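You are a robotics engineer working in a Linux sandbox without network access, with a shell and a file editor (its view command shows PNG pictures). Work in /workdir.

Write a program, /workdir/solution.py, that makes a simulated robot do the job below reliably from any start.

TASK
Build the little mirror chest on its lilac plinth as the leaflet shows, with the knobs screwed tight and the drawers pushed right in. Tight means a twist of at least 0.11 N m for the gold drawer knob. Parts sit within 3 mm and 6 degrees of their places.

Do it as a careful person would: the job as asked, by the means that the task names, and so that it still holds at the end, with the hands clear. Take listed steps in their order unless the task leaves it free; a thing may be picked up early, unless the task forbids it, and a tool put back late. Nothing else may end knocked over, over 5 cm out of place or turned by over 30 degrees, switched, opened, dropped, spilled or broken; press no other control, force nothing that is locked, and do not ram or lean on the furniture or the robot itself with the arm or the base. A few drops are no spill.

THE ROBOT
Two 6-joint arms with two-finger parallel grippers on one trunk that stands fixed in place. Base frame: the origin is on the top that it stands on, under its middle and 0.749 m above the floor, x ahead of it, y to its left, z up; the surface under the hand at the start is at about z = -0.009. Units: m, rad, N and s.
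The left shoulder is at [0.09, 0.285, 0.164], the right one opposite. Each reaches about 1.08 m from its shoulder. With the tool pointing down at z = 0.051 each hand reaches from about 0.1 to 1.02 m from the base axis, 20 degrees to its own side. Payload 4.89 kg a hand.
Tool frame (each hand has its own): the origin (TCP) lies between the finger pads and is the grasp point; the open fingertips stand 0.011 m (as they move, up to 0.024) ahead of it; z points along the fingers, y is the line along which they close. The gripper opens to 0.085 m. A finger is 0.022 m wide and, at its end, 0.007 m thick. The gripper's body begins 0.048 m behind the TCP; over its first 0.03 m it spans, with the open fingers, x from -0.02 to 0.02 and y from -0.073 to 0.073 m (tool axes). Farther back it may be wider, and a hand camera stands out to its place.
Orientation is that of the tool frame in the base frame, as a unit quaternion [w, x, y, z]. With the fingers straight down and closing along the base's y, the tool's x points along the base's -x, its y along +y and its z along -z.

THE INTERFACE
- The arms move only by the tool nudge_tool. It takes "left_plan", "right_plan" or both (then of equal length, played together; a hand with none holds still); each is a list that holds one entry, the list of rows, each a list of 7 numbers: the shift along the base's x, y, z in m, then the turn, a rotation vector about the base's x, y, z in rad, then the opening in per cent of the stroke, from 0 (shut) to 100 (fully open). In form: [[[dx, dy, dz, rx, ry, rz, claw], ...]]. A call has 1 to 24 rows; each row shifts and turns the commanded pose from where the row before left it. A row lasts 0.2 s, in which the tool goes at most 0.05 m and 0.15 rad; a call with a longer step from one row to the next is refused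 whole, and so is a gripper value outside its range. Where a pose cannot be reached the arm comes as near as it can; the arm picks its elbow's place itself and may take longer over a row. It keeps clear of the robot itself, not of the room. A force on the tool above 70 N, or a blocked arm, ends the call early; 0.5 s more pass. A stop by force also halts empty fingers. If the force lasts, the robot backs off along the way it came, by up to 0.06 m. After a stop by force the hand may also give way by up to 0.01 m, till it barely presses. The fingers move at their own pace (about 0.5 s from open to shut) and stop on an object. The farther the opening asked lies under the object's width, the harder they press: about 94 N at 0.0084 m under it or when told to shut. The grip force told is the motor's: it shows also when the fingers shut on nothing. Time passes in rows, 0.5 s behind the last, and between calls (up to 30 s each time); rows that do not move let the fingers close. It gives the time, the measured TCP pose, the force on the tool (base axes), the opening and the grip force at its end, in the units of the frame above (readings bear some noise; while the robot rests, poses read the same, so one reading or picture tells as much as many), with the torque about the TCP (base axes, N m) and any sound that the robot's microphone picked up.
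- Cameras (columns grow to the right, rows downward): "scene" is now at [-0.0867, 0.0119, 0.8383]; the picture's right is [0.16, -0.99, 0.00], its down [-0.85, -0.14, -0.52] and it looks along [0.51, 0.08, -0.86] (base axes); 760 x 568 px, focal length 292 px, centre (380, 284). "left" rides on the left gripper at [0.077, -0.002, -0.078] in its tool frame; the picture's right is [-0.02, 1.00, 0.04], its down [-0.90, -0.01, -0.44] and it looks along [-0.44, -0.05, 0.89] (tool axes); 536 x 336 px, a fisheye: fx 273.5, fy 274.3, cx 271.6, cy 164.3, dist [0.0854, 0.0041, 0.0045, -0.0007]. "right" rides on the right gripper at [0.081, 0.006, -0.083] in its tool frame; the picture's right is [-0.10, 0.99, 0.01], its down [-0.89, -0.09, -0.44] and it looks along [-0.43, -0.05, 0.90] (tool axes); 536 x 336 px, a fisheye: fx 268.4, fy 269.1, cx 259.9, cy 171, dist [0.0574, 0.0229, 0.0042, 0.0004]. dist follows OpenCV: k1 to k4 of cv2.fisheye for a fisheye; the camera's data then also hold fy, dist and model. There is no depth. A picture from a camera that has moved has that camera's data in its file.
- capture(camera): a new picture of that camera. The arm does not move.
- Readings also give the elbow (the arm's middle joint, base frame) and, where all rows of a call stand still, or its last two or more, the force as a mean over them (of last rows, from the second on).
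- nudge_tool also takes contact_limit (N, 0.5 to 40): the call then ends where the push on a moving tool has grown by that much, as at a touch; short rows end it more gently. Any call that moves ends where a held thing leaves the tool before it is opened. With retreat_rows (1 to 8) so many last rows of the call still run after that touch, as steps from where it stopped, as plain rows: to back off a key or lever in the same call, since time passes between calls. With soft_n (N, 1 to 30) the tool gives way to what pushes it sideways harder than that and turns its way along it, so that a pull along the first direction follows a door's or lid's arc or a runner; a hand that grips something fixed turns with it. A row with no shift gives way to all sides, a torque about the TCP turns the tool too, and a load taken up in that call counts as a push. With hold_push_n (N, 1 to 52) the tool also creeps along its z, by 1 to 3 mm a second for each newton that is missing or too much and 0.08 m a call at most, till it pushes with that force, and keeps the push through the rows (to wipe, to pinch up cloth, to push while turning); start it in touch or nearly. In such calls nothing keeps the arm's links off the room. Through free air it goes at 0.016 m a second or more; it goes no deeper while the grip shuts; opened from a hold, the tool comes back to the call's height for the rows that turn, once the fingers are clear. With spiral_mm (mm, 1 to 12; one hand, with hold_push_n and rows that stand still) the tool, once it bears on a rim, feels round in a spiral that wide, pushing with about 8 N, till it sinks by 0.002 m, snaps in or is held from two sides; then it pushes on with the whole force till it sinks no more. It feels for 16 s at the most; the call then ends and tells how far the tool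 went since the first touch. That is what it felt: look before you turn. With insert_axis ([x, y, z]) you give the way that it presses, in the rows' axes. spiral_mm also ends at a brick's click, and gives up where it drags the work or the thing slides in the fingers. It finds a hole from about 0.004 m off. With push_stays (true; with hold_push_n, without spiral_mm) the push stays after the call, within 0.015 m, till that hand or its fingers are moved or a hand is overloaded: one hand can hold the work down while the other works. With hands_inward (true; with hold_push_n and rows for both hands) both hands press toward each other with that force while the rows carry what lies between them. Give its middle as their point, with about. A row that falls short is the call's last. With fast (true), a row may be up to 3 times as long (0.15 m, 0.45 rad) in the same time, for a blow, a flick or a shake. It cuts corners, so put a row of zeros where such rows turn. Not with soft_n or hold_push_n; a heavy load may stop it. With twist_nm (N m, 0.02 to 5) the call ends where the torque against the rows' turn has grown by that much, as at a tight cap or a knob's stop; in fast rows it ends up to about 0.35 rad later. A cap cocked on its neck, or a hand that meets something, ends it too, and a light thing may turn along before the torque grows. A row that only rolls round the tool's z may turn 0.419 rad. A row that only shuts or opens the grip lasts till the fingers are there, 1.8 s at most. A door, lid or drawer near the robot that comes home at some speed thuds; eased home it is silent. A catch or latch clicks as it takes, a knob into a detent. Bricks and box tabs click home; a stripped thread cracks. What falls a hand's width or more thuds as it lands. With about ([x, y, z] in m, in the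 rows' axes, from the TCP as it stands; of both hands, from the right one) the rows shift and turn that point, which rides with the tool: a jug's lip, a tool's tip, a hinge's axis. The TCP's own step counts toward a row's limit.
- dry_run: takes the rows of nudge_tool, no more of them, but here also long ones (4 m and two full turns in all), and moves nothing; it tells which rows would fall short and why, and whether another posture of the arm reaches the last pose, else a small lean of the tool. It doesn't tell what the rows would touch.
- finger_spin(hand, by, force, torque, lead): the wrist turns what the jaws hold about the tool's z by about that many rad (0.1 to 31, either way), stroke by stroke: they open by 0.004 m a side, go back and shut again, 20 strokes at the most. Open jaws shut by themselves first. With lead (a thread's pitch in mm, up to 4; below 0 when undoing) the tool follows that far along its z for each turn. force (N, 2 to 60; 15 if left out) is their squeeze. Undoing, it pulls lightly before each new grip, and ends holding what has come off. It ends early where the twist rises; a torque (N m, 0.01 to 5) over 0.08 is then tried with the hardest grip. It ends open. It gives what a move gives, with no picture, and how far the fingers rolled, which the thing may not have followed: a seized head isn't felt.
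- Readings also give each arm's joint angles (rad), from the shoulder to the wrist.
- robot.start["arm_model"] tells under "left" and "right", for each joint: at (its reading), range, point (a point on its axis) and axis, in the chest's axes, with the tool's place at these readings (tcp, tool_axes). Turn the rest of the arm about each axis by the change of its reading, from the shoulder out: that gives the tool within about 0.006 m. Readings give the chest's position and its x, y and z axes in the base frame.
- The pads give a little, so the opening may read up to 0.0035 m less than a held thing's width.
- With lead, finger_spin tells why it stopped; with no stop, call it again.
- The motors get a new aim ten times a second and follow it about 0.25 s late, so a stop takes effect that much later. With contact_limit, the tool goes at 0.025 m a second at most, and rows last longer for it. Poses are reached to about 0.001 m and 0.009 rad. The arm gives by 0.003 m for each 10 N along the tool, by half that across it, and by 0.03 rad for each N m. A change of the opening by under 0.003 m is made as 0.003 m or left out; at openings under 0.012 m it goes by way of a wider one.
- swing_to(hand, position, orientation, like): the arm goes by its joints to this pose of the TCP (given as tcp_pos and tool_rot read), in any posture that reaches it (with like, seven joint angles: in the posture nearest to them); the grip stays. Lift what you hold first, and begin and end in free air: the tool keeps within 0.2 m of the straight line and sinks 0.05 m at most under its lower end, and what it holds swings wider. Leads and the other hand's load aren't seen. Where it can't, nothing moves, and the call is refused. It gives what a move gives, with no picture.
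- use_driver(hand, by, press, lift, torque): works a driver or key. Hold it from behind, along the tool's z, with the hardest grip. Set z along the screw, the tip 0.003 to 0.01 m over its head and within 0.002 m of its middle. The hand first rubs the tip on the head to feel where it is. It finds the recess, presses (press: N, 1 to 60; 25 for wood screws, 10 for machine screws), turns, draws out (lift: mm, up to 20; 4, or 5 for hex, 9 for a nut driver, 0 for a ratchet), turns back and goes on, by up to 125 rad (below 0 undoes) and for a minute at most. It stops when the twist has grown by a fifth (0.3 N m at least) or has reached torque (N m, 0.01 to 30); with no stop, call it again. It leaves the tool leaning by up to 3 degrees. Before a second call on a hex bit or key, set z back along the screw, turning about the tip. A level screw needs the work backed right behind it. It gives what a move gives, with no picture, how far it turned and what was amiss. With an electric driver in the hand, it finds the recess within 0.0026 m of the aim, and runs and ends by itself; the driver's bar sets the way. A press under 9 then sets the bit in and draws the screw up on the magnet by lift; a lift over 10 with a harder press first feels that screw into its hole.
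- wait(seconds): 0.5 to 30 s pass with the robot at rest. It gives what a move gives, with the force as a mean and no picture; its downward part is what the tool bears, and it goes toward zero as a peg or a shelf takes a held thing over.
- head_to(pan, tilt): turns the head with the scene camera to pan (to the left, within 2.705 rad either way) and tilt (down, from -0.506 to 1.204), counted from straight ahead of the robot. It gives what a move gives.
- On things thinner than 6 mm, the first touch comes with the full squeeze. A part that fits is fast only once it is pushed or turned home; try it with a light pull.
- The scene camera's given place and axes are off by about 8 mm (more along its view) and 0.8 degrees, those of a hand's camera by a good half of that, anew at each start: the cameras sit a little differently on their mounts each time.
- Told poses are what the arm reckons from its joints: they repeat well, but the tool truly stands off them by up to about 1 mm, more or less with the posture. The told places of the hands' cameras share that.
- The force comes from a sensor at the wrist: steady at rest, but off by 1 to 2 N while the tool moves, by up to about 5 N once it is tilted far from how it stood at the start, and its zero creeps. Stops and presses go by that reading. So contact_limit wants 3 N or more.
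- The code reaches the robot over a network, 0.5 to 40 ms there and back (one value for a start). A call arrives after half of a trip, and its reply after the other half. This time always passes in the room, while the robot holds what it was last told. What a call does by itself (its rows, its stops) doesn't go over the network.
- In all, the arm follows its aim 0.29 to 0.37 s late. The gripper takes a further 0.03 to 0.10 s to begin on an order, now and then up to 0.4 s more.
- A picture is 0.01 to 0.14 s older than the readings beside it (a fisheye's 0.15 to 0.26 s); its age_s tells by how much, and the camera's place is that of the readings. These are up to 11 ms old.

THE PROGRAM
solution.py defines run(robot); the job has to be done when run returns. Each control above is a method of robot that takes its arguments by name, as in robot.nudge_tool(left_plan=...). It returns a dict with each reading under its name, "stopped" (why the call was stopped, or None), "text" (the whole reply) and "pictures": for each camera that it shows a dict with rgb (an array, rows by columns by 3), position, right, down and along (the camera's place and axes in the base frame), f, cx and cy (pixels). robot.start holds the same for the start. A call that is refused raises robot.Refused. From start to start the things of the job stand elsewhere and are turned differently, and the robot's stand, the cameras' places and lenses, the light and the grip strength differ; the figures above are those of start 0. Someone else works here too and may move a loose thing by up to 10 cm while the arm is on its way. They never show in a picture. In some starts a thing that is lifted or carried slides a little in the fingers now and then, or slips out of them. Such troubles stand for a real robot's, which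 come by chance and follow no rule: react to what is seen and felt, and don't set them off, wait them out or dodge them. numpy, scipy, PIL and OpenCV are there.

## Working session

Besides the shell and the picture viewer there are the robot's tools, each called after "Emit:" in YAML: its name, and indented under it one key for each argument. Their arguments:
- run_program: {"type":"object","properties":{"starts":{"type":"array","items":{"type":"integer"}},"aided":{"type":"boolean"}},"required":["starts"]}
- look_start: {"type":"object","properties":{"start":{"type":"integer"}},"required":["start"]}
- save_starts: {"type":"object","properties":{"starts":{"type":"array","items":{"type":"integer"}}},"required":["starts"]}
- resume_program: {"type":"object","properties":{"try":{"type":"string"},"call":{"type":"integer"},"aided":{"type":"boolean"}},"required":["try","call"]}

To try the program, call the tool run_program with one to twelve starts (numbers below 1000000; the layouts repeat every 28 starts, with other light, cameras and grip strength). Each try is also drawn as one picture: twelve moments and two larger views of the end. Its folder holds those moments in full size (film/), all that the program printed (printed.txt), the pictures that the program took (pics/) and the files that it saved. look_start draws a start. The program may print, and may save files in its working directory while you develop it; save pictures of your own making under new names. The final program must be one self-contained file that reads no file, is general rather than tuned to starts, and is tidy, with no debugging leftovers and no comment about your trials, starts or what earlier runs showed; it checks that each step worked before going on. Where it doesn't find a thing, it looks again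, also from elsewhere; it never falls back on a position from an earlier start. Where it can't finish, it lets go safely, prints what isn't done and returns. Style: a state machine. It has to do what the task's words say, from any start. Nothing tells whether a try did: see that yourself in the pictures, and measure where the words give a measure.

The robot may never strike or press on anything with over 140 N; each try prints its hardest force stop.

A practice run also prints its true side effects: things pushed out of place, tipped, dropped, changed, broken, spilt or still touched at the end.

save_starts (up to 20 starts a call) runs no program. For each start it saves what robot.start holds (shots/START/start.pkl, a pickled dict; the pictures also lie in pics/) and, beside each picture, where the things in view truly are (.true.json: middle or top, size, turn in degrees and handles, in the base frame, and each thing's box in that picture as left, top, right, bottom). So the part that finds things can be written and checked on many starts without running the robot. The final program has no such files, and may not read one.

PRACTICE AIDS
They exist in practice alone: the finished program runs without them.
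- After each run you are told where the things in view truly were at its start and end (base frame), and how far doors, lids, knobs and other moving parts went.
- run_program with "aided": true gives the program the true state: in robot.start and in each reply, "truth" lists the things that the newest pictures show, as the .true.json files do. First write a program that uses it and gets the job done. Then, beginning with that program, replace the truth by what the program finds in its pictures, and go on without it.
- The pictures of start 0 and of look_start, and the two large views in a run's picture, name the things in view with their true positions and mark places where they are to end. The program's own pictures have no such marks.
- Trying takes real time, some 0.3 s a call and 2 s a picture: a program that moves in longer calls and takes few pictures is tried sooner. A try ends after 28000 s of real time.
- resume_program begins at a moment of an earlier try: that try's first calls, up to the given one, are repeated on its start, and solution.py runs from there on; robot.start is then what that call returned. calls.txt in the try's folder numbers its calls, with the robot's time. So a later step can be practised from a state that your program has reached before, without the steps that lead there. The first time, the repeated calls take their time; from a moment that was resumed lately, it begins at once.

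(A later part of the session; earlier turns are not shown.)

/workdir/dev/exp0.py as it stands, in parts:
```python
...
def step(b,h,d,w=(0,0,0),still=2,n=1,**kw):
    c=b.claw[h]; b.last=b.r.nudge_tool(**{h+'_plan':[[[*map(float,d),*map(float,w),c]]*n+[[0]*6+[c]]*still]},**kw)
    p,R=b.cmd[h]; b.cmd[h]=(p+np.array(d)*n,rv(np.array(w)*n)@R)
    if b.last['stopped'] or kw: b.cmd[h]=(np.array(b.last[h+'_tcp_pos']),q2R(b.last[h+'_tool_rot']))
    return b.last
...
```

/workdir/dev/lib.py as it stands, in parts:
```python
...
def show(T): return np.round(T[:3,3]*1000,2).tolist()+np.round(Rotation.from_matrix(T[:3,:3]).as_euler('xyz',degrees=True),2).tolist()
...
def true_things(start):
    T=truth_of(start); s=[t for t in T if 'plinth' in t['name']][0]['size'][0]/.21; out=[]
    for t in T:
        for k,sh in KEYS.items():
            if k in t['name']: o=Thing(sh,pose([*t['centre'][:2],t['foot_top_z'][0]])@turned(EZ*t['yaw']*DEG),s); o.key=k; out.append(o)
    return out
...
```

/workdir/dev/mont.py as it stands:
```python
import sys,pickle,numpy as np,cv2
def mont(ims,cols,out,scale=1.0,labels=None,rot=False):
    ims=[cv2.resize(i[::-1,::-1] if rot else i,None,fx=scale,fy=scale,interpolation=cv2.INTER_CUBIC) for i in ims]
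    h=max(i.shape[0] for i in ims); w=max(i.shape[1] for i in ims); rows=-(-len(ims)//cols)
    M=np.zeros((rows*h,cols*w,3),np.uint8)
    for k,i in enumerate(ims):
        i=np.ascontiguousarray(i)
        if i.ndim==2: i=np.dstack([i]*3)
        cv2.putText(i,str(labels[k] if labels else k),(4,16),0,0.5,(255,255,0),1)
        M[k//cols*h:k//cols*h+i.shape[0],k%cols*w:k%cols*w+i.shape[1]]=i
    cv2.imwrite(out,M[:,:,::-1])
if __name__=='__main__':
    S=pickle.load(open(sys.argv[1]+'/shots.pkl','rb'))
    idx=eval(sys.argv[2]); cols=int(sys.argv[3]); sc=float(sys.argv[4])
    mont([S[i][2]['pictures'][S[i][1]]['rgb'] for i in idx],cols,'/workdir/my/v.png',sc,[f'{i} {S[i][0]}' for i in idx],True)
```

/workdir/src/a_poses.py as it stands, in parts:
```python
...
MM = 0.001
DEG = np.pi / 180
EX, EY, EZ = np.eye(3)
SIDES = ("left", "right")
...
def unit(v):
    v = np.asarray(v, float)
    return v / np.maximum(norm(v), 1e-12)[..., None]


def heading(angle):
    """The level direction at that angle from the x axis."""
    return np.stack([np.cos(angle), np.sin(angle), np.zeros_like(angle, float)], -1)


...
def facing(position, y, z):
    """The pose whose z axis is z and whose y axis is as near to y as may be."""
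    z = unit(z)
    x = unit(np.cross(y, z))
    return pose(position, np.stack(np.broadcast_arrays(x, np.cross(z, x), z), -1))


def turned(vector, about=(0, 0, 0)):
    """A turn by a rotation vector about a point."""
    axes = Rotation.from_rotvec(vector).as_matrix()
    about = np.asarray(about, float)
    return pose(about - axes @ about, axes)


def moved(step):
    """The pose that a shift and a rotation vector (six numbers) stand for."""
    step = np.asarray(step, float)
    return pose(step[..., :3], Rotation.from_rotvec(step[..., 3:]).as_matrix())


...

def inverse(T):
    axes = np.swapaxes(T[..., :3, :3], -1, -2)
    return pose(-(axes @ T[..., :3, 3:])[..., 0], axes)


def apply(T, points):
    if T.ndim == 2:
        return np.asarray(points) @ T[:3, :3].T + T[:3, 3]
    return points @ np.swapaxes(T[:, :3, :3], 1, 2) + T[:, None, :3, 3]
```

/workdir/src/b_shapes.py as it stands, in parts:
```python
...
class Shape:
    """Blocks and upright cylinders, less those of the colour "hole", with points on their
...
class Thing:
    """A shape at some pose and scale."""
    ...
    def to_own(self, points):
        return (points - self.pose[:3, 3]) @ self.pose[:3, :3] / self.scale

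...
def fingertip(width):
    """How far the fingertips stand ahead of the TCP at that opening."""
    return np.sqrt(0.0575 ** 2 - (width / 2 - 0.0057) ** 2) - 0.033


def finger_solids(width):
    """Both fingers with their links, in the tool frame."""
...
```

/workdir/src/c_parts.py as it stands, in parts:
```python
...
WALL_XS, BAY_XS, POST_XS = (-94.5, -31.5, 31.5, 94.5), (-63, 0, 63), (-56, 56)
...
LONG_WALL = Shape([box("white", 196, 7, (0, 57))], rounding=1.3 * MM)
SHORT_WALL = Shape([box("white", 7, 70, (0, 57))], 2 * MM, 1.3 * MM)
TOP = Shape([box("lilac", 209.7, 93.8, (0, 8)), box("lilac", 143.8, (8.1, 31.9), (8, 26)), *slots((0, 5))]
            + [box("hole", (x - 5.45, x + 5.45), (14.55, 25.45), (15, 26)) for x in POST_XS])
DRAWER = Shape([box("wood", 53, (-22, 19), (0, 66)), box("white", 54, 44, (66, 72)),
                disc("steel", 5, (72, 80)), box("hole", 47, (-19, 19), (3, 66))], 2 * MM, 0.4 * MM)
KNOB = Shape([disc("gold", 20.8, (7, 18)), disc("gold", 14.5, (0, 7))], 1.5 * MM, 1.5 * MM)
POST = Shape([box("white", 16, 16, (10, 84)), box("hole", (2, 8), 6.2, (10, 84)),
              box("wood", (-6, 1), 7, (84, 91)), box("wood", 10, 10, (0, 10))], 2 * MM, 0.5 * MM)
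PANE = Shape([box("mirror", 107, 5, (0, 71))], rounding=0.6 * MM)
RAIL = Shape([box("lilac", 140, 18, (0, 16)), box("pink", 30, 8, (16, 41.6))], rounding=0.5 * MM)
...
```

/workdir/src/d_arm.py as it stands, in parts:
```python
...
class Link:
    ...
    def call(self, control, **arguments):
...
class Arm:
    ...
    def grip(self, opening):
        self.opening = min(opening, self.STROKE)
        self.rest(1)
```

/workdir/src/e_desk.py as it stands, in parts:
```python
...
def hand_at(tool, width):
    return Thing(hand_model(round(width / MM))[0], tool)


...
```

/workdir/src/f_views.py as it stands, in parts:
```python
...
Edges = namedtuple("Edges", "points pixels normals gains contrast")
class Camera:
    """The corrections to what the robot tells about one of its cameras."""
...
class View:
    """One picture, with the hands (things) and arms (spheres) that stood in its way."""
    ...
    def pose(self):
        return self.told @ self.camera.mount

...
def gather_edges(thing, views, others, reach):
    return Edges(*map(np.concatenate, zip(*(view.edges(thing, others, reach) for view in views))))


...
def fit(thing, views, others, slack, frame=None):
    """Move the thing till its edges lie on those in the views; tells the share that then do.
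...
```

```bash
cd /workdir && cat src/f_views.py dev/lib.py dev/fake.py dev/collect.py
```

```text
# ------------------------------------------------------------------ pictures and edge fitting

Edges = namedtuple("Edges", "points pixels normals gains contrast")


class Camera:
    """The corrections to what the robot tells about one of its cameras."""

    DOUBT = np.array([5 * MM, 5 * MM, 8 * MM] + [0.7 * DEG] * 3 + [0.007, 0.005, 2, 2])

    def __init__(self):
        self.correct(np.zeros(10))

    def correct(self, values):
        self.mount, (self.zoom, self.bulge), self.slip = moved(values[:6]), values[6:8], values[8:]


class View:
    """One picture, with the hands (things) and arms (spheres) that stood in its way."""

    SAMPLES_PER_PIXEL, GAMMA = 2, 2.2

    def __init__(self, picture, camera, hands, spheres):
        self.picture, self.camera, self.hands, self.spheres = picture, camera, hands, spheres
        self.image = (np.asarray(picture["rgb"], np.float32) / 255) ** self.GAMMA
        self.told = facing(picture["position"], picture["down"], picture["along"])

    @property
    def pose(self):
        return self.told @ self.camera.mount

    @property
    def eye(self):
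        return self.pose[:3, 3]

    def project(self, points):
        data, camera, where = self.picture, self.camera, self.pose
        own = (points - where[:3, 3]) @ where[:3, :3]
        angle = np.minimum(np.arctan2(norm(own[..., :2]), own[..., 2]), 1.5)
        if data.get("dist") is None:
            radius = np.tan(angle)
        else:
            radius = angle * np.polyval([*data["dist"][::-1], 1], angle ** 2)
        radius = (radius + camera.bulge * angle ** 3) * (1 + camera.zoom)
        focal = [data["f"], data.get("fy", data["f"])]
        return unit(own[..., :2]) * radius[..., None] * focal + [data["cx"], data["cy"]] + camera.slip - 0.5

    def shows(self, points, things=()):
        """Whether each point lies in the picture with nothing in front of it."""
        pixels, eye = self.project(points), self.eye
        shown = ((pixels > 3) & (pixels < np.array(self.image.shape[1::-1]) - 4)).all(1)
        rays, centres = points[shown] - eye, self.spheres - eye
        depths = unit(rays) @ centres.T
        crossed = (dot(centres, centres) - depths ** 2 < np.tile(Linkage.RADII, 2) ** 2)
        shown[shown] = ~(crossed & (depths > 0) & (depths < norm(rays)[:, None])).any(1)
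        for thing in [*things, *self.hands]:
            if shown.any():
                shown[shown] = ~thing.hides(eye, points[shown])
        return shown

    @staticmethod
    def sample(image, pixels, smooth=cv2.INTER_LINEAR):
        if not len(pixels):
            return np.zeros(pixels.shape[:-1] + image.shape[2:])
        flat = pixels.reshape(len(pixels), -1, 2).astype(np.float32)
        values = cv2.remap(image, flat, None, smooth, borderMode=cv2.BORDER_REPLICATE)
        return values.reshape(pixels.shape[:-1] + image.shape[2:])

    def edges(self, thing, others, reach):
        """The visible edge points of a thing, and the contrast on a line of pixels across each.

        gains tell by how many pixels along that line a point moves for a shift in space.
        """
        points, outside, ways = thing.shape.outline(thing.to_own(self.eye))
        shown = self.shows(thing.to_world(outside), [thing, *(other for other in others if other is not thing)])
        points, ways = thing.to_world(points[shown]), ways[shown] @ thing.pose[:3, :3].T
        pixels = self.project(points)
        slopes = (self.project(points[:, None] + 1e-5 * np.eye(3)) - pixels[:, None]) / 1e-5
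        along = unit(np.einsum("nij,ni->nj", slopes, ways))
        normals = along[:, ::-1] * [-1, 1]
        k = self.SAMPLES_PER_PIXEL
        offsets = np.arange(-reach * k - 1, reach * k + 2) / k
        grid = (pixels[:, None, None] + offsets[:, None, None] * normals[:, None, None]
                + np.arange(-2, 3)[:, None] * along[:, None, None])
        profile = self.sample(self.image, grid, cv2.INTER_CUBIC).mean(2)
        level = ndimage.maximum_filter1d(profile.mean(2), 6 * k + 1)[:, 1:-1].clip(0.003)
        contrast = norm(profile[:, 2:] - profile[:, :-2]) / (0.025 * np.sqrt(level) + 0.08 * level)
        return Edges(points, pixels, normals, np.einsum("nij,nj->ni", slopes, normals), contrast)


def nearest_peaks(contrast):
    """For each line of contrast: the offset in pixels of the likeliest edge, and a weight for it."""
    before, middle, after = contrast[:, :-2], contrast[:, 1:-1], contrast[:, 2:]
    peak = (middle >= before) & (middle > after)
    half = (middle.shape[1] - 1) / 2
    offsets = np.arange(-half, half + 1) + peak * (after - before) / np.maximum(4 * middle - 2 * (after + before), 1e-9)
    merit = peak * middle / (middle + 1) * np.exp(-1.4 * (offsets / (half + 1)) ** 2)
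    best = (np.arange(len(merit)), merit.argmax(1))
    strength = (middle * peak)[best]
    return offsets[best] / View.SAMPLES_PER_PIXEL, strength ** 2 / (strength ** 2 + 1)


def gather_edges(thing, views, others, reach):
    return Edges(*map(np.concatenate, zip(*(view.edges(thing, others, reach) for view in views))))


def best_step(gains, contrast, start):
    """Search the steps that stay within the unit box for the one that puts most points on edges."""
    rng = np.random.default_rng(0)
    some = rng.permutation(len(gains))[:300]
    gains, merit = gains[some] * View.SAMPLES_PER_PIXEL, contrast[some] / (contrast[some] + 1.5)
    steps = rng.uniform(-1, 1, (5000, 6)) * rng.uniform(0.3, 1.3, (5000, 1)).clip(0, 1) - start
    pixel = 1 / np.maximum(np.sqrt((gains ** 2).mean(0)), 8)
    for blur, kept in ((3, 60), (2, 20), (1, 6), (0.5, 1)):
        columns = np.rint(steps @ gains.T + merit.shape[1] // 2).astype(int).clip(0, merit.shape[1] - 1)
        scores = ndimage.gaussian_filter1d(merit, blur)[np.arange(len(merit)), columns].mean(1)
        best = steps[np.argsort(0.01 * dot(steps + start, steps + start) - scores)[:kept]]
        steps = np.vstack([best, np.repeat(best, 900 // kept, 0) + rng.normal(size=(900, 6)) * blur * pixel * 0.7])
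    return best[0]


def fit(thing, views, others, slack, frame=None):
    """Move the thing till its edges lie on those in the views; tells the share that then do.

    slack is how far it may shift and turn along the axes of the frame (level, at its middle,
    if left out).
    """
    frame = pose(thing.middle) if frame is None else frame
    start, slack, state = thing.pose, np.asarray(slack), np.zeros(6)

    def measure(reach):
        thing.pose = frame @ moved(state * slack) @ inverse(frame) @ start
        edges = gather_edges(thing, views, others, reach)
        levers = np.cross(edges.points - apply(frame, (state * slack)[:3]), edges.gains)
        return np.hstack([edges.gains @ frame[:3, :3], levers @ frame[:3, :3]]) * slack, edges.contrast

    gains, _ = measure(1)
    if len(gains) < 12:
        return 0.0
    reach = min(45, round(np.abs(gains).sum(1).max()) + 2)
    if reach > 4:
        state += best_step(*measure(reach), state)
    for reach in (3, 2, 2):
        gains, contrast = measure(reach)
        offsets, weights = nearest_peaks(contrast)
        step = np.zeros(6)
        for width in reach * np.array([1, 0.5, 0.35, 0.3]):
            weighted = gains.T * weights / (1 + ((offsets - gains @ step) / width) ** 2) ** 2
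            step = np.linalg.solve(weighted @ gains + 6 * np.eye(6), weighted @ offsets - 6 * state)
        state += step
    offsets, weights = nearest_peaks(measure(2)[1])
    return float(np.sum(weights * (np.abs(offsets) < 0.8)) / max(len(offsets), 12))


def slack(shift, turn, rise=0.5, lean=0.15):
    """The slack (mm, degrees) of something that stands on a level surface."""
    return np.array([shift, shift, rise, 0, 0, 0]) * MM + np.array([0, 0, 0, lean, lean, turn]) * DEG


def calibrate(plinth, views):
    """Adjust the cameras and the plinth's pose and scale till all views agree about the plinth.

    Tells the error that is left in each view, in pixels.
    """
    cameras = list(dict.fromkeys(view.camera for view in views))
    start, scale = plinth.pose, plinth.scale
    doubt = np.r_[slack(30, 10, 15, 0.05), 0.05, np.tile(np.r_[Camera.DOUBT, slack(0.5, 0.1, 0.5, 0.1)], len(cameras))]

    def adopt(state):
        """Apply the state; gives the plinth as each camera's arm reckons it."""
        values = state * doubt
        plinth.pose, plinth.scale = start @ moved(values[:6]), scale * (1 + values[6])
        seen = {}
        for camera, own in zip(cameras, values[7:].reshape(-1, 16)):
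            camera.correct(own[:10])
            seen[camera] = Thing(PLINTH, plinth.pose @ moved(own[10:]), plinth.scale)
        return seen

    def sighting(view, freedom):
        alone = Thing(PLINTH, plinth.pose, plinth.scale)
        fit(alone, [view], (), freedom, facing(alone.middle, view.pose[:3, 1], alone.middle - view.eye))
        edges = view.edges(alone, (), 2)
        offsets, weights = nearest_peaks(edges.contrast)
        targets = edges.pixels + offsets[:, None] * edges.normals
        return alone.to_own(edges.points), targets, edges.normals, weights / (1 + (offsets / 0.6) ** 2)

    def misses(state):
        seen = adopt(state)
        return [dot(view.project(seen[view.camera].to_world(points)) - targets, normals)
                for view, (points, targets, normals, _) in zip(views, sightings)]

    state = np.zeros(len(doubt))
    for freedom, widths in ((slack(16, 4, 20, 1), (20, 5, 2, 1)), (slack(2, 0.5, 3, 0.5), (1, 0.7, 0.7))):
        sightings = [sighting(view, freedom) for view in views]
        weights = np.concatenate([weights for *_, weights in sightings])
        for width in widths:
            now = np.concatenate(misses(state))
            gains = np.array([np.concatenate(misses(state + 1e-4 * e)) - now for e in np.eye(len(state))]) / 1e-4
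            weighted = gains * weights / (1 + (now / width) ** 2) ** 2
            state -= np.linalg.solve(weighted @ gains.T + np.eye(len(state)), weighted @ now + state)
        errors = [np.median(np.abs(miss)) if len(miss) else 0.0 for miss in misses(state)]
    return np.array(errors)
import sys,os,pickle,json,glob,time
sys.path.insert(0,'/workdir/dev'); os.chdir('/workdir')
for _f in sorted(glob.glob('/workdir/src/*.py')): exec(compile(open(_f).read(),_f,'exec'))
from mont import mont
from fake import truth_of,Fake
np.set_printoptions(suppress=True,linewidth=200)
def show(T): return np.round(T[:3,3]*1000,2).tolist()+np.round(Rotation.from_matrix(T[:3,:3]).as_euler('xyz',degrees=True),2).tolist()
def views_of(path,start):
    S=pickle.load(open(path,'rb')); st=pickle.load(open(f'shots/{start}/start.pkl','rb')); cams={h:Camera() for h in(*SIDES,'scene')}; V=[]
    class R: pass
    R.start=st; link=Link(R); arms=[Arm(link,s) for s in SIDES]
    for n,h,r in S:
        link.readings.update(r); v=View(r['pictures'][h],cams[h],[hand_at(a.tool,a.width) if a.side!=h else Thing(Shape(finger_solids(a.width),None),a.tool) for a in arms],np.vstack([a.spheres for a in arms])); v.name=n; v.side=h; V.append(v)
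        if h in SIDES: v.tool=arms[SIDES.index(h)].tool
    return V
KEYS={'plinth':PLINTH,'short':SHORT_WALL,'long':LONG_WALL,'chest top':TOP,'floral':DRAWER,'post':POST,'pane':PANE,'rail':RAIL,'knob':KNOB}
def true_things(start):
    T=truth_of(start); s=[t for t in T if 'plinth' in t['name']][0]['size'][0]/.21; out=[]
    for t in T:
        for k,sh in KEYS.items():
            if k in t['name']: o=Thing(sh,pose([*t['centre'][:2],t['foot_top_z'][0]])@turned(EZ*t['yaw']*DEG),s); o.key=k; out.append(o)
    return out
def draw(view,things,k=2,others=()):
    im=cv2.resize(np.asarray(view.picture['rgb']),None,fx=k,fy=k,interpolation=cv2.INTER_CUBIC)
    for t in things:
        for u in view.edges(t,[*things,*others],1).pixels: cv2.circle(im,tuple(int(x) for x in np.round(((u+.5)*k-.5)*8)),6,(0,255,0),-1,cv2.LINE_AA,3)
    return im
def crop(view,thing,things,size=300,pad=1.25,marks=True):
    u=view.project(thing.to_world(thing.shape.edge_points)); c=(u.min(0)+u.max(0))/2; k=size/max(np.ptp(u,axis=0).max()*pad,20)
    M=np.array([[k,0,size/2-k*c[0]],[0,k,size/2-k*c[1]]]); im=cv2.warpAffine(np.asarray(view.picture['rgb']),M,(size,size),flags=cv2.INTER_CUBIC)
    if marks:
        for u in view.edges(thing,things,1).pixels: cv2.circle(im,tuple(int(x) for x in np.round((M[:,:2]@u+M[:,2])*8)),6,(0,255,0),-1,cv2.LINE_AA,3)
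    return im
"""Kinematic stand-in for the robot: python3 dev/fake.py START..."""
import pickle,json,sys,glob,runpy,os,numpy as np
from scipy.spatial.transform import Rotation
def truth_of(s):
    T=[]
    for f in sorted(glob.glob(f'/workdir/shots/{s}/pics/*.true.json'))[::-1]:
        for t in json.load(open(f))['things']:
            if not any(t['name']==u['name'] and t['centre']==u['centre'] for u in T): T.append(t)
    return T
class Fake:
    class Refused(Exception): pass
    def __init__(s,start,G):
        s.start=pickle.load(open(f'/workdir/shots/{start}/start.pkl','rb')); s.start['truth']=truth_of(start); s.r=dict(s.start); s.G=G; s.calls=0; s.pics=0
        s.L={h:G['Linkage'](s.start['arm_model'][h],s.start['chest position']) for h in('left','right')}
    def out(s): s.calls+=1; return {k:v for k,v in s.r.items() if k not in('pictures','arm_model')}
    def nudge_tool(s,**k):
        for h in s.L:
            for row in k.get(h+'_plan',[[]])[0]:
                assert len(k[h+'_plan'][0])<=24 and np.linalg.norm(row[:3])<=.05 and np.linalg.norm(row[3:6])<=.15,row
                s.r[h+'_tcp_pos']=np.array(s.r[h+'_tcp_pos'])+row[:3]; R=Rotation.from_rotvec(row[3:6])*Rotation.from_quat(np.roll(s.r[h+'_tool_rot'],-1)); s.r[h+'_tool_rot']=np.roll(R.as_quat(),1)
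                q,m=s.L[h].solve(s.G['pose'](s.r[h+'_tcp_pos'],R.as_matrix())[None]); q=np.insert(q[0],2,0)
                assert m[0]>-.05 and np.abs(q-s.r[h+'_joint angles']).max()<.8,(m,q)
                s.r[h+'_joint angles']=q; s.r[h+'_grip_width']=row[6]*.000853; s.r['time']+=.2
        s.r['time']+=.5; return s.out()
    def wait(s,seconds): s.r['time']+=seconds; return s.out()
    def head_to(s,**k): return s.out()
    def capture(s,camera): s.pics+=1; return dict(pictures={camera:s.start['pictures'][camera]},stopped=None)
if __name__=='__main__':
    G=runpy.run_path('/workdir/solution.py'); os.makedirs('/tmp/fake',exist_ok=True); os.chdir('/tmp/fake')
    for st in sys.argv[1:]:
        f=Fake(st,G); G['run'](f); print('start',st,'t',round(f.r['time']),'calls',f.calls,'pics',f.pics)
import pickle,time
def run(robot):
    link=Link(robot); arms=[Arm(link,s) for s in SIDES]; desk=Desk(arms); shots=[]
    truth={t['name']:t for t in robot.start['truth']}
    pl=np.array(truth['lilac chest plinth']['centre'])
    mount={}
    for a in arms:
        P=robot.start['pictures'][a.side]; mount[a]=inverse(a.tool)@facing(P['position'],P['down'],P['along'])
    def shot(h,name):
        link.call('wait',seconds=.7); r=dict(link.readings); r.update(robot.capture(camera=h)); shots.append((name,h,r))
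    for a in arms: a.glide(desk.parking(a))
    link.call('head_to',pan=0.,tilt=1.05); shot('scene','scene')
    foot=min(.5,truth['acrylic mirror pane']['centre'][0]+.06) if 'acrylic mirror pane' in truth else .45
    desk.walls=[Thing(Shape([box('white',(0,300),1400,(0,350))],None),pose([foot,0,0])@turned(EY*.55)),Thing(Shape([box('white',(0,300),2000,2000)],None),pose([foot+.19,0,0])),Thing(Shape([box('white',2000,(595,900),2000)],None),pose())]
    def go(a,T,name):
        try: desk.travel(a,T); shot(a.side,name)
        except Trouble as e: print(name,e,link.readings['text'][-200:] if 'short' in str(e) else '')
    for a in arms:
        m=a.linkage.mirror
        for k,(eye,tgt) in enumerate((((.28,-.35),(.25,-.37)),((.36,-.36),(.50,-.39)),((.36,-.16),(.42,-.16)),((.27,0),(.29,-.02)),((.14,-.12),(.13,-.13)))):
            eye=np.r_[eye,.34]*m; tgt=np.r_[tgt,0]*m
            go(a,facing(eye,(eye-a.linkage.base)*[1,1,0],tgt-eye)@inverse(mount[a]),'survey')
        az=np.arctan2(*(pl-a.linkage.base)[1::-1])
        for k,(tilt,lean,roll,d,right,down) in enumerate(((0,0,-130,.24,0,5),(30,-90,-110,.24,15,5),(30,180,-70,.24,-20,10),(0,0,-45,.21,25,10),(35,-90,0,.24,0,0),(0,0,0,.32,0,-15),(40,180,0,.22,0,15),(25,0,20,.22,-25,-10),(35,90,45,.24,10,15),(0,0,80,.21,-15,15),(30,135,110,.26,25,-10),(0,0,135,.24,0,0))):
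            for shrink in(1,.7,.4,0):
                z=-(np.cos(tilt*shrink*DEG)*EZ+np.sin(tilt*shrink*DEG)*heading(az+m[1]*lean*DEG))
                T=facing([0,0,0],heading(az+m[1]*(roll-15)*DEG+np.pi/2),z); C=T@mount[a]
                ray=C[:3,:3]@unit([np.tan(right*DEG),np.tan(down*DEG),1])
                T=desk.lifted(pose(pl-d*ray-C[:3,3])@T,.115,a.width)
                if desk.clearance(a,T,a.width)[0]>.015: go(a,T,'cal%d'%k); break
            else: print('no room',a.side,k)
        pickle.dump(shots,open("shots.pkl","wb")); desk.park(a)
    pickle.dump(shots,open('shots.pkl','wb'))
```

View /workdir/start0/pics/000_scene.png

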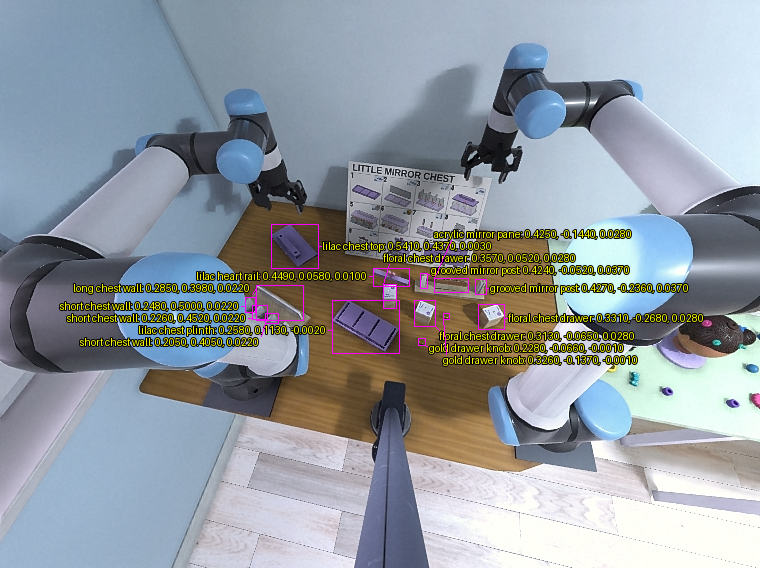

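```bash
cd /workdir && python3 -c "
import json
T=json.load(open('shots/0/pics/000_scene.true.json'))
for t in T['things']: print({k:v for k,v in t.items() if k!='box'})
print({k:v for k,v in T.items() if k!='things'})
"; ls runs my; cat dev/mont.py dev/t_cal.py dev/ortho.py
```

```text
{'name': 'lilac chest plinth', 'centre': [0.258, 0.113, -0.002], 'size': [0.194, 0.087, 0.015], 'yaw': 67.0, 'tilt': 0, 'foot_top_z': [-0.009, 0.006]}
{'name': 'short chest wall', 'centre': [0.248, 0.5, 0.022], 'size': [0.006, 0.065, 0.053], 'yaw': 66.0, 'tilt': 0, 'foot_top_z': [-0.004, 0.048]}
{'name': 'short chest wall', 'centre': [0.226, 0.452, 0.022], 'size': [0.006, 0.065, 0.053], 'yaw': -113.0, 'tilt': 0, 'foot_top_z': [-0.004, 0.048]}
{'name': 'short chest wall', 'centre': [0.205, 0.405, 0.022], 'size': [0.006, 0.065, 0.053], 'yaw': 66.0, 'tilt': 0, 'foot_top_z': [-0.004, 0.048]}
{'name': 'short chest wall', 'centre': [0.184, 0.358, 0.022], 'size': [0.006, 0.065, 0.053], 'yaw': 66.0, 'tilt': 0, 'foot_top_z': [-0.004, 0.048]}
{'name': 'long chest wall', 'centre': [0.285, 0.398, 0.022], 'size': [0.181, 0.006, 0.053], 'yaw': 66.0, 'tilt': 0, 'foot_top_z': [-0.004, 0.048]}
{'name': 'lilac chest top', 'centre': [0.541, 0.437, 0.003], 'size': [0.194, 0.087, 0.024], 'yaw': 49.0, 'tilt': 0, 'foot_top_z': [-0.009, 0.015]}
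{'name': 'floral chest drawer', 'centre': [0.357, 0.052, 0.028], 'size': [0.05, 0.041, 0.074], 'yaw': 7.0, 'tilt': 0, 'foot_top_z': [-0.009, 0.065]}
{'name': 'floral chest drawer', 'centre': [0.313, -0.065, 0.028], 'size': [0.05, 0.041, 0.074], 'yaw': -107.0, 'tilt': 0, 'foot_top_z': [-0.009, 0.065]}
{'name': 'floral chest drawer', 'centre': [0.331, -0.268, 0.028], 'size': [0.05, 0.041, 0.074], 'yaw': -63.0, 'tilt': 0, 'foot_top_z': [-0.009, 0.065]}
{'name': 'grooved mirror post', 'centre': [0.424, -0.052, 0.037], 'size': [0.015, 0.015, 0.084], 'yaw': 98.0, 'tilt': 0, 'foot_top_z': [-0.004, 0.079]}
{'name': 'grooved mirror post', 'centre': [0.427, -0.236, 0.037], 'size': [0.015, 0.015, 0.084], 'yaw': -169.0, 'tilt': 0, 'foot_top_z': [-0.004, 0.079]}
{'name': 'acrylic mirror pane', 'centre': [0.425, -0.144, 0.028], 'size': [0.099, 0.005, 0.066], 'yaw': -90.0, 'tilt': 0, 'foot_top_z': [-0.004, 0.061]}
{'name': 'lilac heart rail', 'centre': [0.449, 0.058, 0.01], 'size': [0.129, 0.017, 0.038], 'yaw': -104.0, 'tilt': 0, 'foot_top_z': [-0.009, 0.029]}
{'name': 'gold drawer knob', 'centre': [0.228, -0.066, -0.001], 'size': [0.019, 0.019, 0.017], 'yaw': -146.0, 'tilt': 0, 'foot_top_z': [-0.009, 0.008]}
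{'name': 'gold drawer knob', 'centre': [0.326, -0.137, -0.001], 'size': [0.019, 0.019, 0.017], 'yaw': -77.0, 'tilt': 0, 'foot_top_z': [-0.009, 0.008]}
{'time_s': 0.0}
my:
cal2.pkl
cal23.pkl
cal2b.pkl
cal2c.pkl
m0.png
m1.png
m2.png
sets.pkl
v.png

runs:
003_start2
004_start2
005_start23
006_start2
007_start2
008_start2
009_start2
010_start2
011_start2
011_start5
013_start10
013_start15
013_start16
013_start22
013_start25
013_start3
import sys,pickle,numpy as np,cv2
def mont(ims,cols,out,scale=1.0,labels=None,rot=False):
    ims=[cv2.resize(i[::-1,::-1] if rot else i,None,fx=scale,fy=scale,interpolation=cv2.INTER_CUBIC) for i in ims]
    h=max(i.shape[0] for i in ims); w=max(i.shape[1] for i in ims); rows=-(-len(ims)//cols)
    M=np.zeros((rows*h,cols*w,3),np.uint8)
    for k,i in enumerate(ims):
        i=np.ascontiguousarray(i)
        if i.ndim==2: i=np.dstack([i]*3)
        cv2.putText(i,str(labels[k] if labels else k),(4,16),0,0.5,(255,255,0),1)
        M[k//cols*h:k//cols*h+i.shape[0],k%cols*w:k%cols*w+i.shape[1]]=i
    cv2.imwrite(out,M[:,:,::-1])
if __name__=='__main__':
    S=pickle.load(open(sys.argv[1]+'/shots.pkl','rb'))
    idx=eval(sys.argv[2]); cols=int(sys.argv[3]); sc=float(sys.argv[4])
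    mont([S[i][2]['pictures'][S[i][1]]['rgb'] for i in idx],cols,'/workdir/my/v.png',sc,[f'{i} {S[i][0]}' for i in idx],True)
from lib import *
for s in (3,22,15,25,16,10):
    for View.GAMMA in (1.6,2.2,2.8):
        V=views_of(f'runs/013_start{s}/shots.pkl',s); t=[t for t in true_things(s) if t.key=='plinth'][0]; T0=t.pose.copy(); s0=t.scale
        cal=[v for v in V if v.name.startswith('cal')]
        t.pose=T0@moved([.004,-.004,.003,0,0,.03]); t.scale=s0*1.02; t0=time.time()
        e=calibrate(t,cal); dt=time.time()-t0
        E={h:[] for h in SIDES}
        for v in cal:
            p=Thing(PLINTH,t.pose,t.scale); fit(p,[v],(),slack(3,1,3,.2)); E[v.side].append(step_between(t.pose,p.pose)*1000)
        print(s,View.GAMMA,'L %.1f/%.1f'%(t.scale*210,s0*210),'d',np.round(step_between(T0,t.pose)[:3]*1000,1),'err %.2f %.2f'%(np.median(e),e.max()),*[np.round(np.std(E[h],0)[[0,1,2,5]],2) for h in SIDES],np.round(np.mean(E['left'],0)-np.mean(E['right'],0),1)[:3],np.round(cal[0].camera.mount[:3,3]*1000,1),np.round(cal[-1].camera.mount[:3,3]*1000,1))
import sys,pickle,json; from core0 import *; from mont import mont
ims=[];lab=[]
for s in eval(sys.argv[1]):
    o=pickle.load(open(f'shots/{s}/start.pkl','rb')); v=View(o,'scene',{'scene':np.eye(4)})
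    r=.004; x=np.arange(.95,-.15,-r); y=np.arange(.85,-.75,-r); X=np.stack([*np.meshgrid(x,y,indexing='ij'),np.full((len(x),len(y)),-.005)],-1)
    im=cv2.remap(v.rgb,v.project(X).astype(np.float32),None,cv2.INTER_LINEAR)
    for gx in np.arange(0,.91,.1):
        for gy in np.arange(-.7,.81,.1): cv2.circle(im,(int((.85-gy)/r),int((.95-gx)/r)),2 if abs(gy)<.01 or abs(gx-.6)<.01 else 1,(0,255,0),-1)
    ims.append(im); lab.append(s)
mont(ims,5,'my/v.png',1,lab)
```

```bash
cd /workdir && cat >> src/c_parts.py <<'EOF'

Kind = namedtuple("Kind", "name shape twins grips")
Grip = namedtuple("Grip", "site width offset cost")


def grips(site, closing, width, first, turns, depth, aside=0):
    """Ways to pinch a part at a site (mm), with the fingertips that deep past it.

    The fingers point along first, turned about the closing line by each of the turns (degrees).
    """
    found = []
    for rank, turn in enumerate(turns):
        z = turned(closing * turn * DEG)[:3, :3] @ first
        found += [Grip(facing(np.array(site) * MM, flip * closing, z), width * MM,
                       np.array([flip * aside, 0, depth]) * MM, rank) for flip in (1, -1)]
    return found


def twins(shape, *axes, steps=2):
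    """The turns after which a part looks the same."""
    return [pose()] + [turned(axis * 2 * np.pi * k / steps, shape.middle) for axis in axes for k in range(1, steps)]


KINDS = {kind.name: kind for kind in (
    Kind("long wall", LONG_WALL, twins(LONG_WALL, EX, EY, EZ), grips((0, 0, 57), EY, 7, -EZ, (0, 15, -15), 28)),
    Kind("short wall", SHORT_WALL, twins(SHORT_WALL, EX, EY, EZ), grips((0, 0, 57), EX, 7, -EZ, (0, 15, -15), 28)),
    Kind("top", TOP, twins(TOP), grips((0, 20, 8), EY, 24, -EZ, (0,), -3)),
    Kind("drawer", DRAWER, twins(DRAWER), grips((0, 0, 69), -EX, 54, -EZ, (45, 35, 55, 25, 65), 12)),
    Kind("knob", KNOB, twins(KNOB, EZ, steps=12), grips((0, 0, 0), EX, 20, -EZ, (45,), -2, -13)),
    Kind("post", POST, twins(POST), grips((0, 0, 84), EY, 16, -EZ, (0, 20, -20), 28)
         + grips((0, 0, 84), EX, 16, -EZ, (0, 20, -20), 28)),
    Kind("pane", PANE, twins(PANE, EX, EY, EZ), grips((0, 0, 71), EY, 5, -EZ, (0, 15, -15), 28)),
    Kind("rail", RAIL, twins(RAIL, EZ), grips((0, 0, 0), EY, 18, -EZ, (0,), -3)))}


class Part(Thing):
    """A loose part of the kit."""

    def __init__(self, kind, where, scale):
        super().__init__(kind.shape, where, scale)
        self.kind = kind

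    def alike(self, where):
        """The poses in which the part looks as it does in the given one."""
        return [where @ pose(twin[:3, 3] * self.scale, twin[:3, :3]) for twin in self.kind.twins]

    def tool_for(self, grip):
        """The tool's pose in the part's frame."""
        site = pose(grip.site[:3, 3] * self.scale, grip.site[:3, :3])
        return site @ pose(grip.offset - EZ * fingertip(grip.width * self.scale))
EOF
cat runs/013_start3/calls.txt | head -20; cat runs/013_start3/printed.txt | head; ls runs/013_start3 | head; python3 - <<'EOF'
import pickle
S=pickle.load(open('/workdir/runs/013_start3/shots.pkl','rb'))
r=S[3][2]; print(r.keys()); print(r['truth'][:2]); print(r['text'][:600])
EOF
```

```text
1 1.8 s nudge_tool
2 3.5 s nudge_tool
3 4.6 s head_to
4 5.8 s wait
5 5.9 s capture
6 8.0 s nudge_tool
7 9.2 s wait
8 9.3 s capture
9 11.1 s nudge_tool
10 12.4 s wait
11 12.4 s capture
12 14.7 s nudge_tool
13 15.9 s wait
14 15.9 s capture
15 18.0 s nudge_tool
16 19.2 s wait
17 19.3 s capture
18 21.3 s nudge_tool
19 22.6 s wait
20 22.6 s capture
calls.txt
film
film.png
pics
printed.txt
shots.pkl
solution.py
dict_keys(['stopped', 'text', 'time', 'left_tcp_pos', 'left_tool_rot', 'left_wrist_force', 'left_moment', 'left_grip_width', 'left_grip_force', 'left_joint angles', 'left_elbow', 'right_tcp_pos', 'right_tool_rot', 'right_wrist_force', 'right_moment', 'right_grip_width', 'right_grip_force', 'right_joint angles', 'right_elbow', 'chest position', 'chest axes', 'head pan, tilt', 'truth', 'pictures', 'arm_model', "left joints allow a turn about the tool's z of", "right joints allow a turn about the tool's z of", 'left_mean force', 'right_mean force', 'taken'])
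[{'name': 'lilac chest plinth', 'centre': [0.251, 0.021, 0.003], 'size': [0.214, 0.096, 0.016], 'yaw': -167.0, 'tilt': 0, 'foot_top_z': [-0.005, 0.012]}, {'name': 'short chest wall', 'centre': [0.243, 0.382, 0.029], 'size': [0.007, 0.071, 0.058], 'yaw': 80.0, 'tilt': 0, 'foot_top_z': [0.0, 0.059]}]
taken
```

```bash
cd /workdir && cat dev/exp0.py | head -50; tail -30 runs/009_start2/printed.txt | cut -c1-260
```

```text
SC=194.6/210; Z0=-.0052
def eul(p,e): return pose(np.array(p)*MM,Rotation.from_euler('xyz',e,degrees=True).as_matrix())
MOUNTS={'left':eul([1.12,2.44,-1.93],[-0.54,-0.17,0.12]),'right':eul([-1.3,2.68,2.23],[-0.07,-0.95,-0.17])}
INTR={'left':[281.2406,282.1487,261.1886,160.9606,[0.0632,0.0141,0.0043,0.0]],'right':[260.9006,261.6208,258.6286,164.9175,[0.0722,0.0212,0.0052,-0.0001]]}
def view(b,h,name):
    o=b.shot(h,name); o['pictures'][h].update(zip(('f','fy','cx','cy','dist'),INTR[h])); return View(o,h,MOUNTS)
def extra(o): return ' | '.join(l for l in o['text'].split('\n') if not l.startswith(('time','left_','right_','chest','head','left joints','right joints')))
def log(b,h,tag,o=None):
    o=o or b.last
    print(tag,'t',o['time'],'p',np.round(np.array(o[h+'_tcp_pos'])*1000,1),'F',o[h+'_wrist_force'],'M',o[h+'_moment'],'w',o[h+'_grip_width'],o[h+'_grip_force'],extra(o))
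def step(b,h,d,w=(0,0,0),still=2,n=1,**kw):
    c=b.claw[h]; b.last=b.r.nudge_tool(**{h+'_plan':[[[*map(float,d),*map(float,w),c]]*n+[[0]*6+[c]]*still]},**kw)
    p,R=b.cmd[h]; b.cmd[h]=(p+np.array(d)*n,rv(np.array(w)*n)@R)
    if b.last['stopped'] or kw: b.cmd[h]=(np.array(b.last[h+'_tcp_pos']),q2R(b.last[h+'_tool_rot']))
    return b.last
def goT(b,h,T,dz=0,**kw): return b.go(h,T[:3,3]+[0,0,dz],T[:3,:3],**kw)
def tool(b,h): return pose(b.last[h+'_tcp_pos'],q2R(b.last[h+'_tool_rot']))
def at(x,y,z,yaw=0): return pose(np.array([x,y,z])*MM*SC,Rz(yaw))
def truth(b,*names):
    for t in b.r.capture(camera='scene')['truth']:
        if any(n in t['name'] for n in names): print('   T',{k:v for k,v in t.items() if k not in('size','box')})
def rows(b,h,R,**kw):
    c=b.claw[h]; b.last=b.r.nudge_tool(**{h+'_plan':[[[*map(float,r),c] for r in R]]},**kw)
    p,M=b.cmd[h]
    for r in R: p=p+np.array(r[:3]); M=rv(r[3:6])@M
    b.cmd[h]=(p,M)
    if b.last['stopped']: b.cmd[h]=(np.array(b.last[h+'_tcp_pos']),q2R(b.last[h+'_tool_rot']))
Z6=[0]*6
def servo(b,h,T,n=3,ax=EZ,quiet=True):
    b.go(h,T[:3,3]+ax*.004,T[:3,:3]); rows(b,h,[[*-ax*.002,0,0,0]]*2+[Z6])
    for k in range(n):
        E=tool(b,h); d=T[:3,3]-E[:3,3]; w=turn_vector(T[:3,:3]@E[:3,:3].T)
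        if not quiet: print('   servo',np.round(d*1000,2),np.round(w*1000,1))
        if np.linalg.norm(d)<.00025 and np.linalg.norm(w)<.003: break
        rows(b,h,[[*(d+ax*.002),*w],[*-ax*.002,0,0,0],Z6])
 tighten yaw 3.07 t 115.1 p [ 352.7 -127.2   93.9] F [1.1, 4.8, 24.8] M [-0.2, -0.31, 0.05] w 0.0189 52.5 
 tighten yaw 3.06 t 116.3 p [ 353.  -129.    93.9] F [1.2, 5.0, 25.4] M [-0.12, -0.26, 0.05] w 0.0189 52.7 
 tighten yaw 3.06 t 117.6 p [ 353.9 -130.4   93.7] F [1.9, 5.2, 24.8] M [-0.1, -0.4, 0.05] w 0.0189 52.4 
 tighten yaw 3.06 t 118.8 p [ 354.5 -131.8   94. ] F [2.4, 5.4, 25.2] M [-0.07, -0.22, 0.09] w 0.0189 52.2 
 tighten yaw 3.06 t 120.0 p [ 354.8 -132.9   94. ] F [1.4, 5.5, 25.1] M [-0.02, -0.23, 0.06] w 0.0189 52.2 
 tighten yaw 3.06 t 121.2 p [ 355.2 -134.4   94.1] F [1.5, 5.4, 25.1] M [-0.01, -0.17, 0.04] w 0.0189 52.5 
short right [ 0.3216 -0.0797  0.1503] [ 0.3303 -0.1023  0.15  ]
short right [ 0.253  -0.135   0.1742] [ 0.3092 -0.1137  0.1569]
short right [ 0.253  -0.135   0.0242] [ 0.3091 -0.1147  0.1559]
   servo [ -56.2   -20.3  -131.83] [ -162.8    13.5 -1665.8]
Traceback (most recent call last):
  File "solution.py", line 276, in run
    goT(b,h,G,.15,claw=45); servo(b,h,G); log(b,h,'at'); b.claw[h]=0; step(b,h,(0,0,0)); log(b,h,'grip'); goT(b,h,G,.15)
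                            ~~~~~^^^^^^^
  File "solution.py", line 270, in servo
    step(b,h,d,w)
    ~~~~^^^^^^^^^
  File "solution.py", line 255, in step
    c=b.claw[h]; b.last=b.r.nudge_tool(**{h+'_plan':[[[*map(float,d),*map(float,w),c]]*n+[[0]*6+[c]]*still]},**kw)
                        ~~~~~~~~~~~~~~^^^^^^^^^^^^^^^^^^^^^^^^^^^^^^^^^^^^^^^^^^^^^^^^^^^^^^^^^^^^^^^^^^^^^^^^^^^^
Refused: row 1 steps farther than a row can; nothing moved
```

```bash
cd /workdir && python3 - <<'EOF'
import re
p='src/c_parts.py'; s=open(p).read()
i=s.index('Kind = namedtuple')
s=s[:i]+'''Kind = namedtuple("Kind", "name shape twins grips tips depth")
Grip = namedtuple("Grip", "site width offset cost")


def grips(site, closing, width, turns, depth, aside=0, pointing=-EZ):
    """Ways to pinch a part at a site, with the fingertips that deep past it (all in mm).

    The fingers point as given, turned about the closing line by each of the turns (degrees).
    """
    return [Grip(facing(np.array(site) * MM, flip * closing, turned(closing * turn * DEG)[:3, :3] @ pointing),
                 width * MM, np.array([flip * aside, 0, depth]) * MM, abs(turn - turns[0]) / 10)
            for turn in turns for flip in (1, -1)]


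def twins(shape, *axes, steps=2):
    """The turns after which a part looks the same."""
    return [pose()] + [turned(axis * 2 * np.pi * k / steps, shape.middle) for axis in axes for k in range(1, steps)]


def tips(xs, ys, z=0):
    """The points of a part that enter its seat first."""
    return np.array(list(itertools.product(xs, ys, [z]))) * MM


KINDS = {kind.name: kind for kind in (
    Kind("long wall", LONG_WALL, twins(LONG_WALL, EX, EY, EZ), grips((0, 0, 57), EY, 7, (0, 15, -15), 28),
         tips((-98, 98), [0]), 6 * MM),
    Kind("short wall", SHORT_WALL, twins(SHORT_WALL, EX, EY, EZ), grips((0, 0, 57), EX, 7, (0, 15, -15), 28),
         tips([0], (-35, 35)), 6 * MM),
    Kind("top", TOP, twins(TOP), grips((0, 20, 8), EY, 24, (0,), -3),
         np.vstack([tips(WALL_XS, (-40, 30)), tips((-98, 98), [37.5])]), 6 * MM),
    Kind("drawer", DRAWER, twins(DRAWER), grips((0, 0, 69), -EX, 54, (45, 35, 55, 25, 65), 12),
         tips((-26.5, 26.5), [0]), 74 * MM),
    Kind("knob", KNOB, twins(KNOB, EZ, steps=12), grips((0, 0, 0), EX, 20, (45,), -1.8, 12.8),
         tips([0], [0]), 8 * MM),
    Kind("post", POST, twins(POST), [grip for closing in (EY, EX) for grip in grips((0, 0, 84), closing, 16, (0, 20, -20), 28)],
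         tips((-5, 5), (-5, 5)), 10 * MM),
    Kind("pane", PANE, twins(PANE, EX, EY, EZ), grips((0, 0, 71), EY, 5, (0, 15, -15), 28),
         tips((-53.5, 53.5), [0]), 74 * MM),
    Kind("rail", RAIL, twins(RAIL, EZ), grips((0, 0, 0), EY, 18, (0,), -3),
         tips((-58.5, 58.5), [0]), 7 * MM))}


class Part(Thing):
    """A part of the kit."""

    def __init__(self, kind, where, scale):
        super().__init__(kind.shape, where, scale)
        self.kind = kind

    @property
    def twins(self):
        return np.array([scaled(twin, self.scale) for twin in self.kind.twins])

    def tool_for(self, grip):
        """The tool's pose in the part's frame."""
        return scaled(grip.site, self.scale) @ pose(grip.offset - EZ * fingertip(grip.width * self.scale))


class Place:
    """Where a part belongs, in the plinth's frame. It goes in against its own z axis."""

    def __init__(self, kind, position, y=EY, z=EZ):
        self.kind, self.pose, self.part = KINDS[kind], facing(np.array(position) * MM, y, z), None


def leaflet():
    """The places, step by step."""
    return [[Place("long wall", (0, 37.5, 10))],
            [Place("short wall", (x, -5, 10)) for x in WALL_XS],
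            [Place("top", (0, 0, 61))],
            [Place("drawer", (x, 34, 38), EZ, -EY) for x in BAY_XS],
            [Place("knob", (x, -38, 38), EZ, -EY) for x in BAY_XS],
            [Place("post", (x, 20, 77), -np.sign(x) * EY) for x in POST_XS],
            [Place("pane", (0, 20, 87))],
            [Place("rail", (0, 20, 161))]]
'''
open(p,'w').write(s)
p='src/a_poses.py'; s=open(p).read()
s=s.replace('''def inverse(T):''','''def scaled(T, scale):
    return pose(T[:3, 3] * scale, T[:3, :3])


def inverse(T):''')
open(p,'w').write(s)
p='src/f_views.py'; s=open(p).read()
s=s.replace('''def gather_edges(thing, views, others, reach):
    return Edges(*map(np.concatenate, zip(*(view.edges(thing, others, reach) for view in views))))
''','''def gather_edges(things, views, others, reach):
    others = list(dict.fromkeys([*things, *others]))
    return Edges(*map(np.concatenate, zip(*(view.edges(thing, others, reach) for view in views for thing in things))))
''')
s=s.replace('''def fit(thing, views, others, slack, frame=None):
    """Move the thing till its edges lie on those in the views; tells the share that then do.

    slack is how far it may shift and turn along the axes of the frame (level, at its middle,
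    if left out).
    """
    frame = pose(thing.middle) if frame is None else frame
    start, slack, state = thing.pose, np.asarray(slack), np.zeros(6)

    def measure(reach):
        thing.pose = frame @ moved(state * slack) @ inverse(frame) @ start
        edges = gather_edges(thing, views, others, reach)
''','''def fit(things, views, others, slack, frame=None):
    """Move the things as one till their edges lie on those in the views; tells the share that do.

    slack is how far they may shift and turn along the axes of the frame (level, at the first
    one's middle, if left out).
    """
    frame = pose(things[0].middle) if frame is None else frame
    starts, slack, state = [thing.pose for thing in things], np.asarray(slack), np.zeros(6)

    def measure(reach):
        for thing, start in zip(things, starts):
            thing.pose = frame @ moved(state * slack) @ inverse(frame) @ start
        edges = gather_edges(things, views, others, reach)
''')
s=s.replace("fit(alone, [view]","fit([alone], [view]")
s+='''

class Eyes:
    """The scene camera and the two hand cameras."""

    def __init__(self, link, arms):
        self.link, self.arms = link, arms
        self.cameras = {name: Camera() for name in (*SIDES, "scene")}
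        self.mounts = {arm: inverse(arm.tool) @ self.view(arm.side).told for arm in arms}

    def view(self, name):
        hands = [Thing(Shape(finger_solids(arm.width), None), arm.tool) if arm.side == name
                 else hand_at(arm.tool, arm.width) for arm in self.arms]
        spheres = np.vstack([arm.spheres for arm in self.arms])
        return View(self.link.readings["pictures"][name], self.cameras[name], hands, spheres)

    def look(self, name):
        self.link.call("wait", seconds=0.5)
        self.link.call("capture", camera=name)
        return self.view(name)

    def aiming(self, arm, point, distance, roll, tilt=0, lean=0, right=0, down=0):
        """The tool pose in which the hand's camera sees the point so far right of and below its
        axis. The tool is rolled, and tilted toward lean, from the arm's bearing (all in degrees)."""
        x, y = (point - arm.linkage.base)[:2]
        roll, lean = np.arctan2(y, x) + arm.linkage.mirror[1] * np.array([roll, lean]) * DEG
        tool = facing((0, 0, 0), heading(roll + np.pi / 2), -np.cos(tilt * DEG) * EZ - np.sin(tilt * DEG) * heading(lean))
        ray = unit([np.tan(right * DEG), np.tan(down * DEG), 1])
        return pose(point - apply(tool @ self.mounts[arm], distance * ray)) @ tool
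'''
open(p,'w').write(s)
EOF
sed -i 's/fit(p,\[v\]/fit([p],[v]/' dev/t_cal.py
python3 - <<'EOF'
import sys; sys.path.insert(0,'/workdir/dev')
from lib import *
for s in (3,15,25,16,10,2,5,23):
    T=true_things(s); p=[t for t in T if t.key=='plinth'][0]
    print(s,'plinth',show(p.pose),'scale %.3f'%p.scale,[ (t.key[:5],np.round(p.to_own(t.middle)[:2]*1000).astype(int).tolist()) for t in T if t.key in('floral','knob','rail','pane')])
EOF
```

```text
3 plinth [251.0, 21.0, -5.0, 0.0, 0.0, -167.0] scale 1.019 [('flora', [14, 173]), ('flora', [163, 90]), ('flora', [74, 357]), ('pane', [-23, 312]), ('rail', [143, -189]), ('knob', [221, 45]), ('knob', [107, 151])]
15 plinth [366.0, 43.0, -8.0, 0.0, 0.0, 63.0] scale 0.924 [('flora', [-167, -40]), ('flora', [-294, -126]), ('flora', [-384, -48]), ('pane', [-289, -252]), ('rail', [-11, -145]), ('knob', [-239, 53]), ('knob', [-247, 101])]
25 plinth [260.0, 64.0, -8.0, 0.0, 0.0, -13.0] scale 0.938 [('flora', [-3, -120]), ('flora', [193, -116]), ('flora', [118, -303]), ('pane', [252, -303]), ('rail', [138, 75]), ('knob', [25, -197]), ('knob', [47, -333])]
16 plinth [323.0, 46.0, -6.0, 0.0, 0.0, 109.0] scale 0.933 [('flora', [-180, 17]), ('flora', [-339, 93]), ('flora', [-434, 137]), ('pane', [-396, 15]), ('rail', [-20, -139]), ('knob', [-42, 258]), ('knob', [-250, 81])]
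10 plinth [211.0, 93.0, -4.0, 0.0, 0.0, 172.0] scale 0.952 [('flora', [-103, 154]), ('flora', [-115, 262]), ('flora', [-142, 338]), ('pane', [-265, 311]), ('rail', [-211, -36]), ('knob', [-16, 202]), ('knob', [53, 319]), ('knob', [105, 266])]
2 plinth [326.0, 119.0, -5.0, 0.0, 0.0, -90.0] scale 0.929 [('flora', [214, -4]), ('flora', [293, -11]), ('flora', [426, -118]), ('pane', [249, 104]), ('rail', [-190, 135]), ('knob', [73, -165]), ('knob', [274, -79])]
5 plinth [330.0, 55.0, -10.0, 0.0, 0.0, 161.0] scale 0.924 [('flora', [-79, 185]), ('flora', [-95, 266]), ('flora', [-153, 364]), ('pane', [-211, 258]), ('rail', [238, -46]), ('knob', [8, 197]), ('knob', [111, 219])]
23 plinth [295.0, 48.0, -2.0, 0.0, 0.0, -19.0] scale 0.938 [('flora', [105, -143]), ('flora', [183, -298]), ('flora', [68, -399]), ('pane', [238, -204]), ('rail', [148, 9]), ('knob', [109, -218]), ('knob', [-6, -274])]
```

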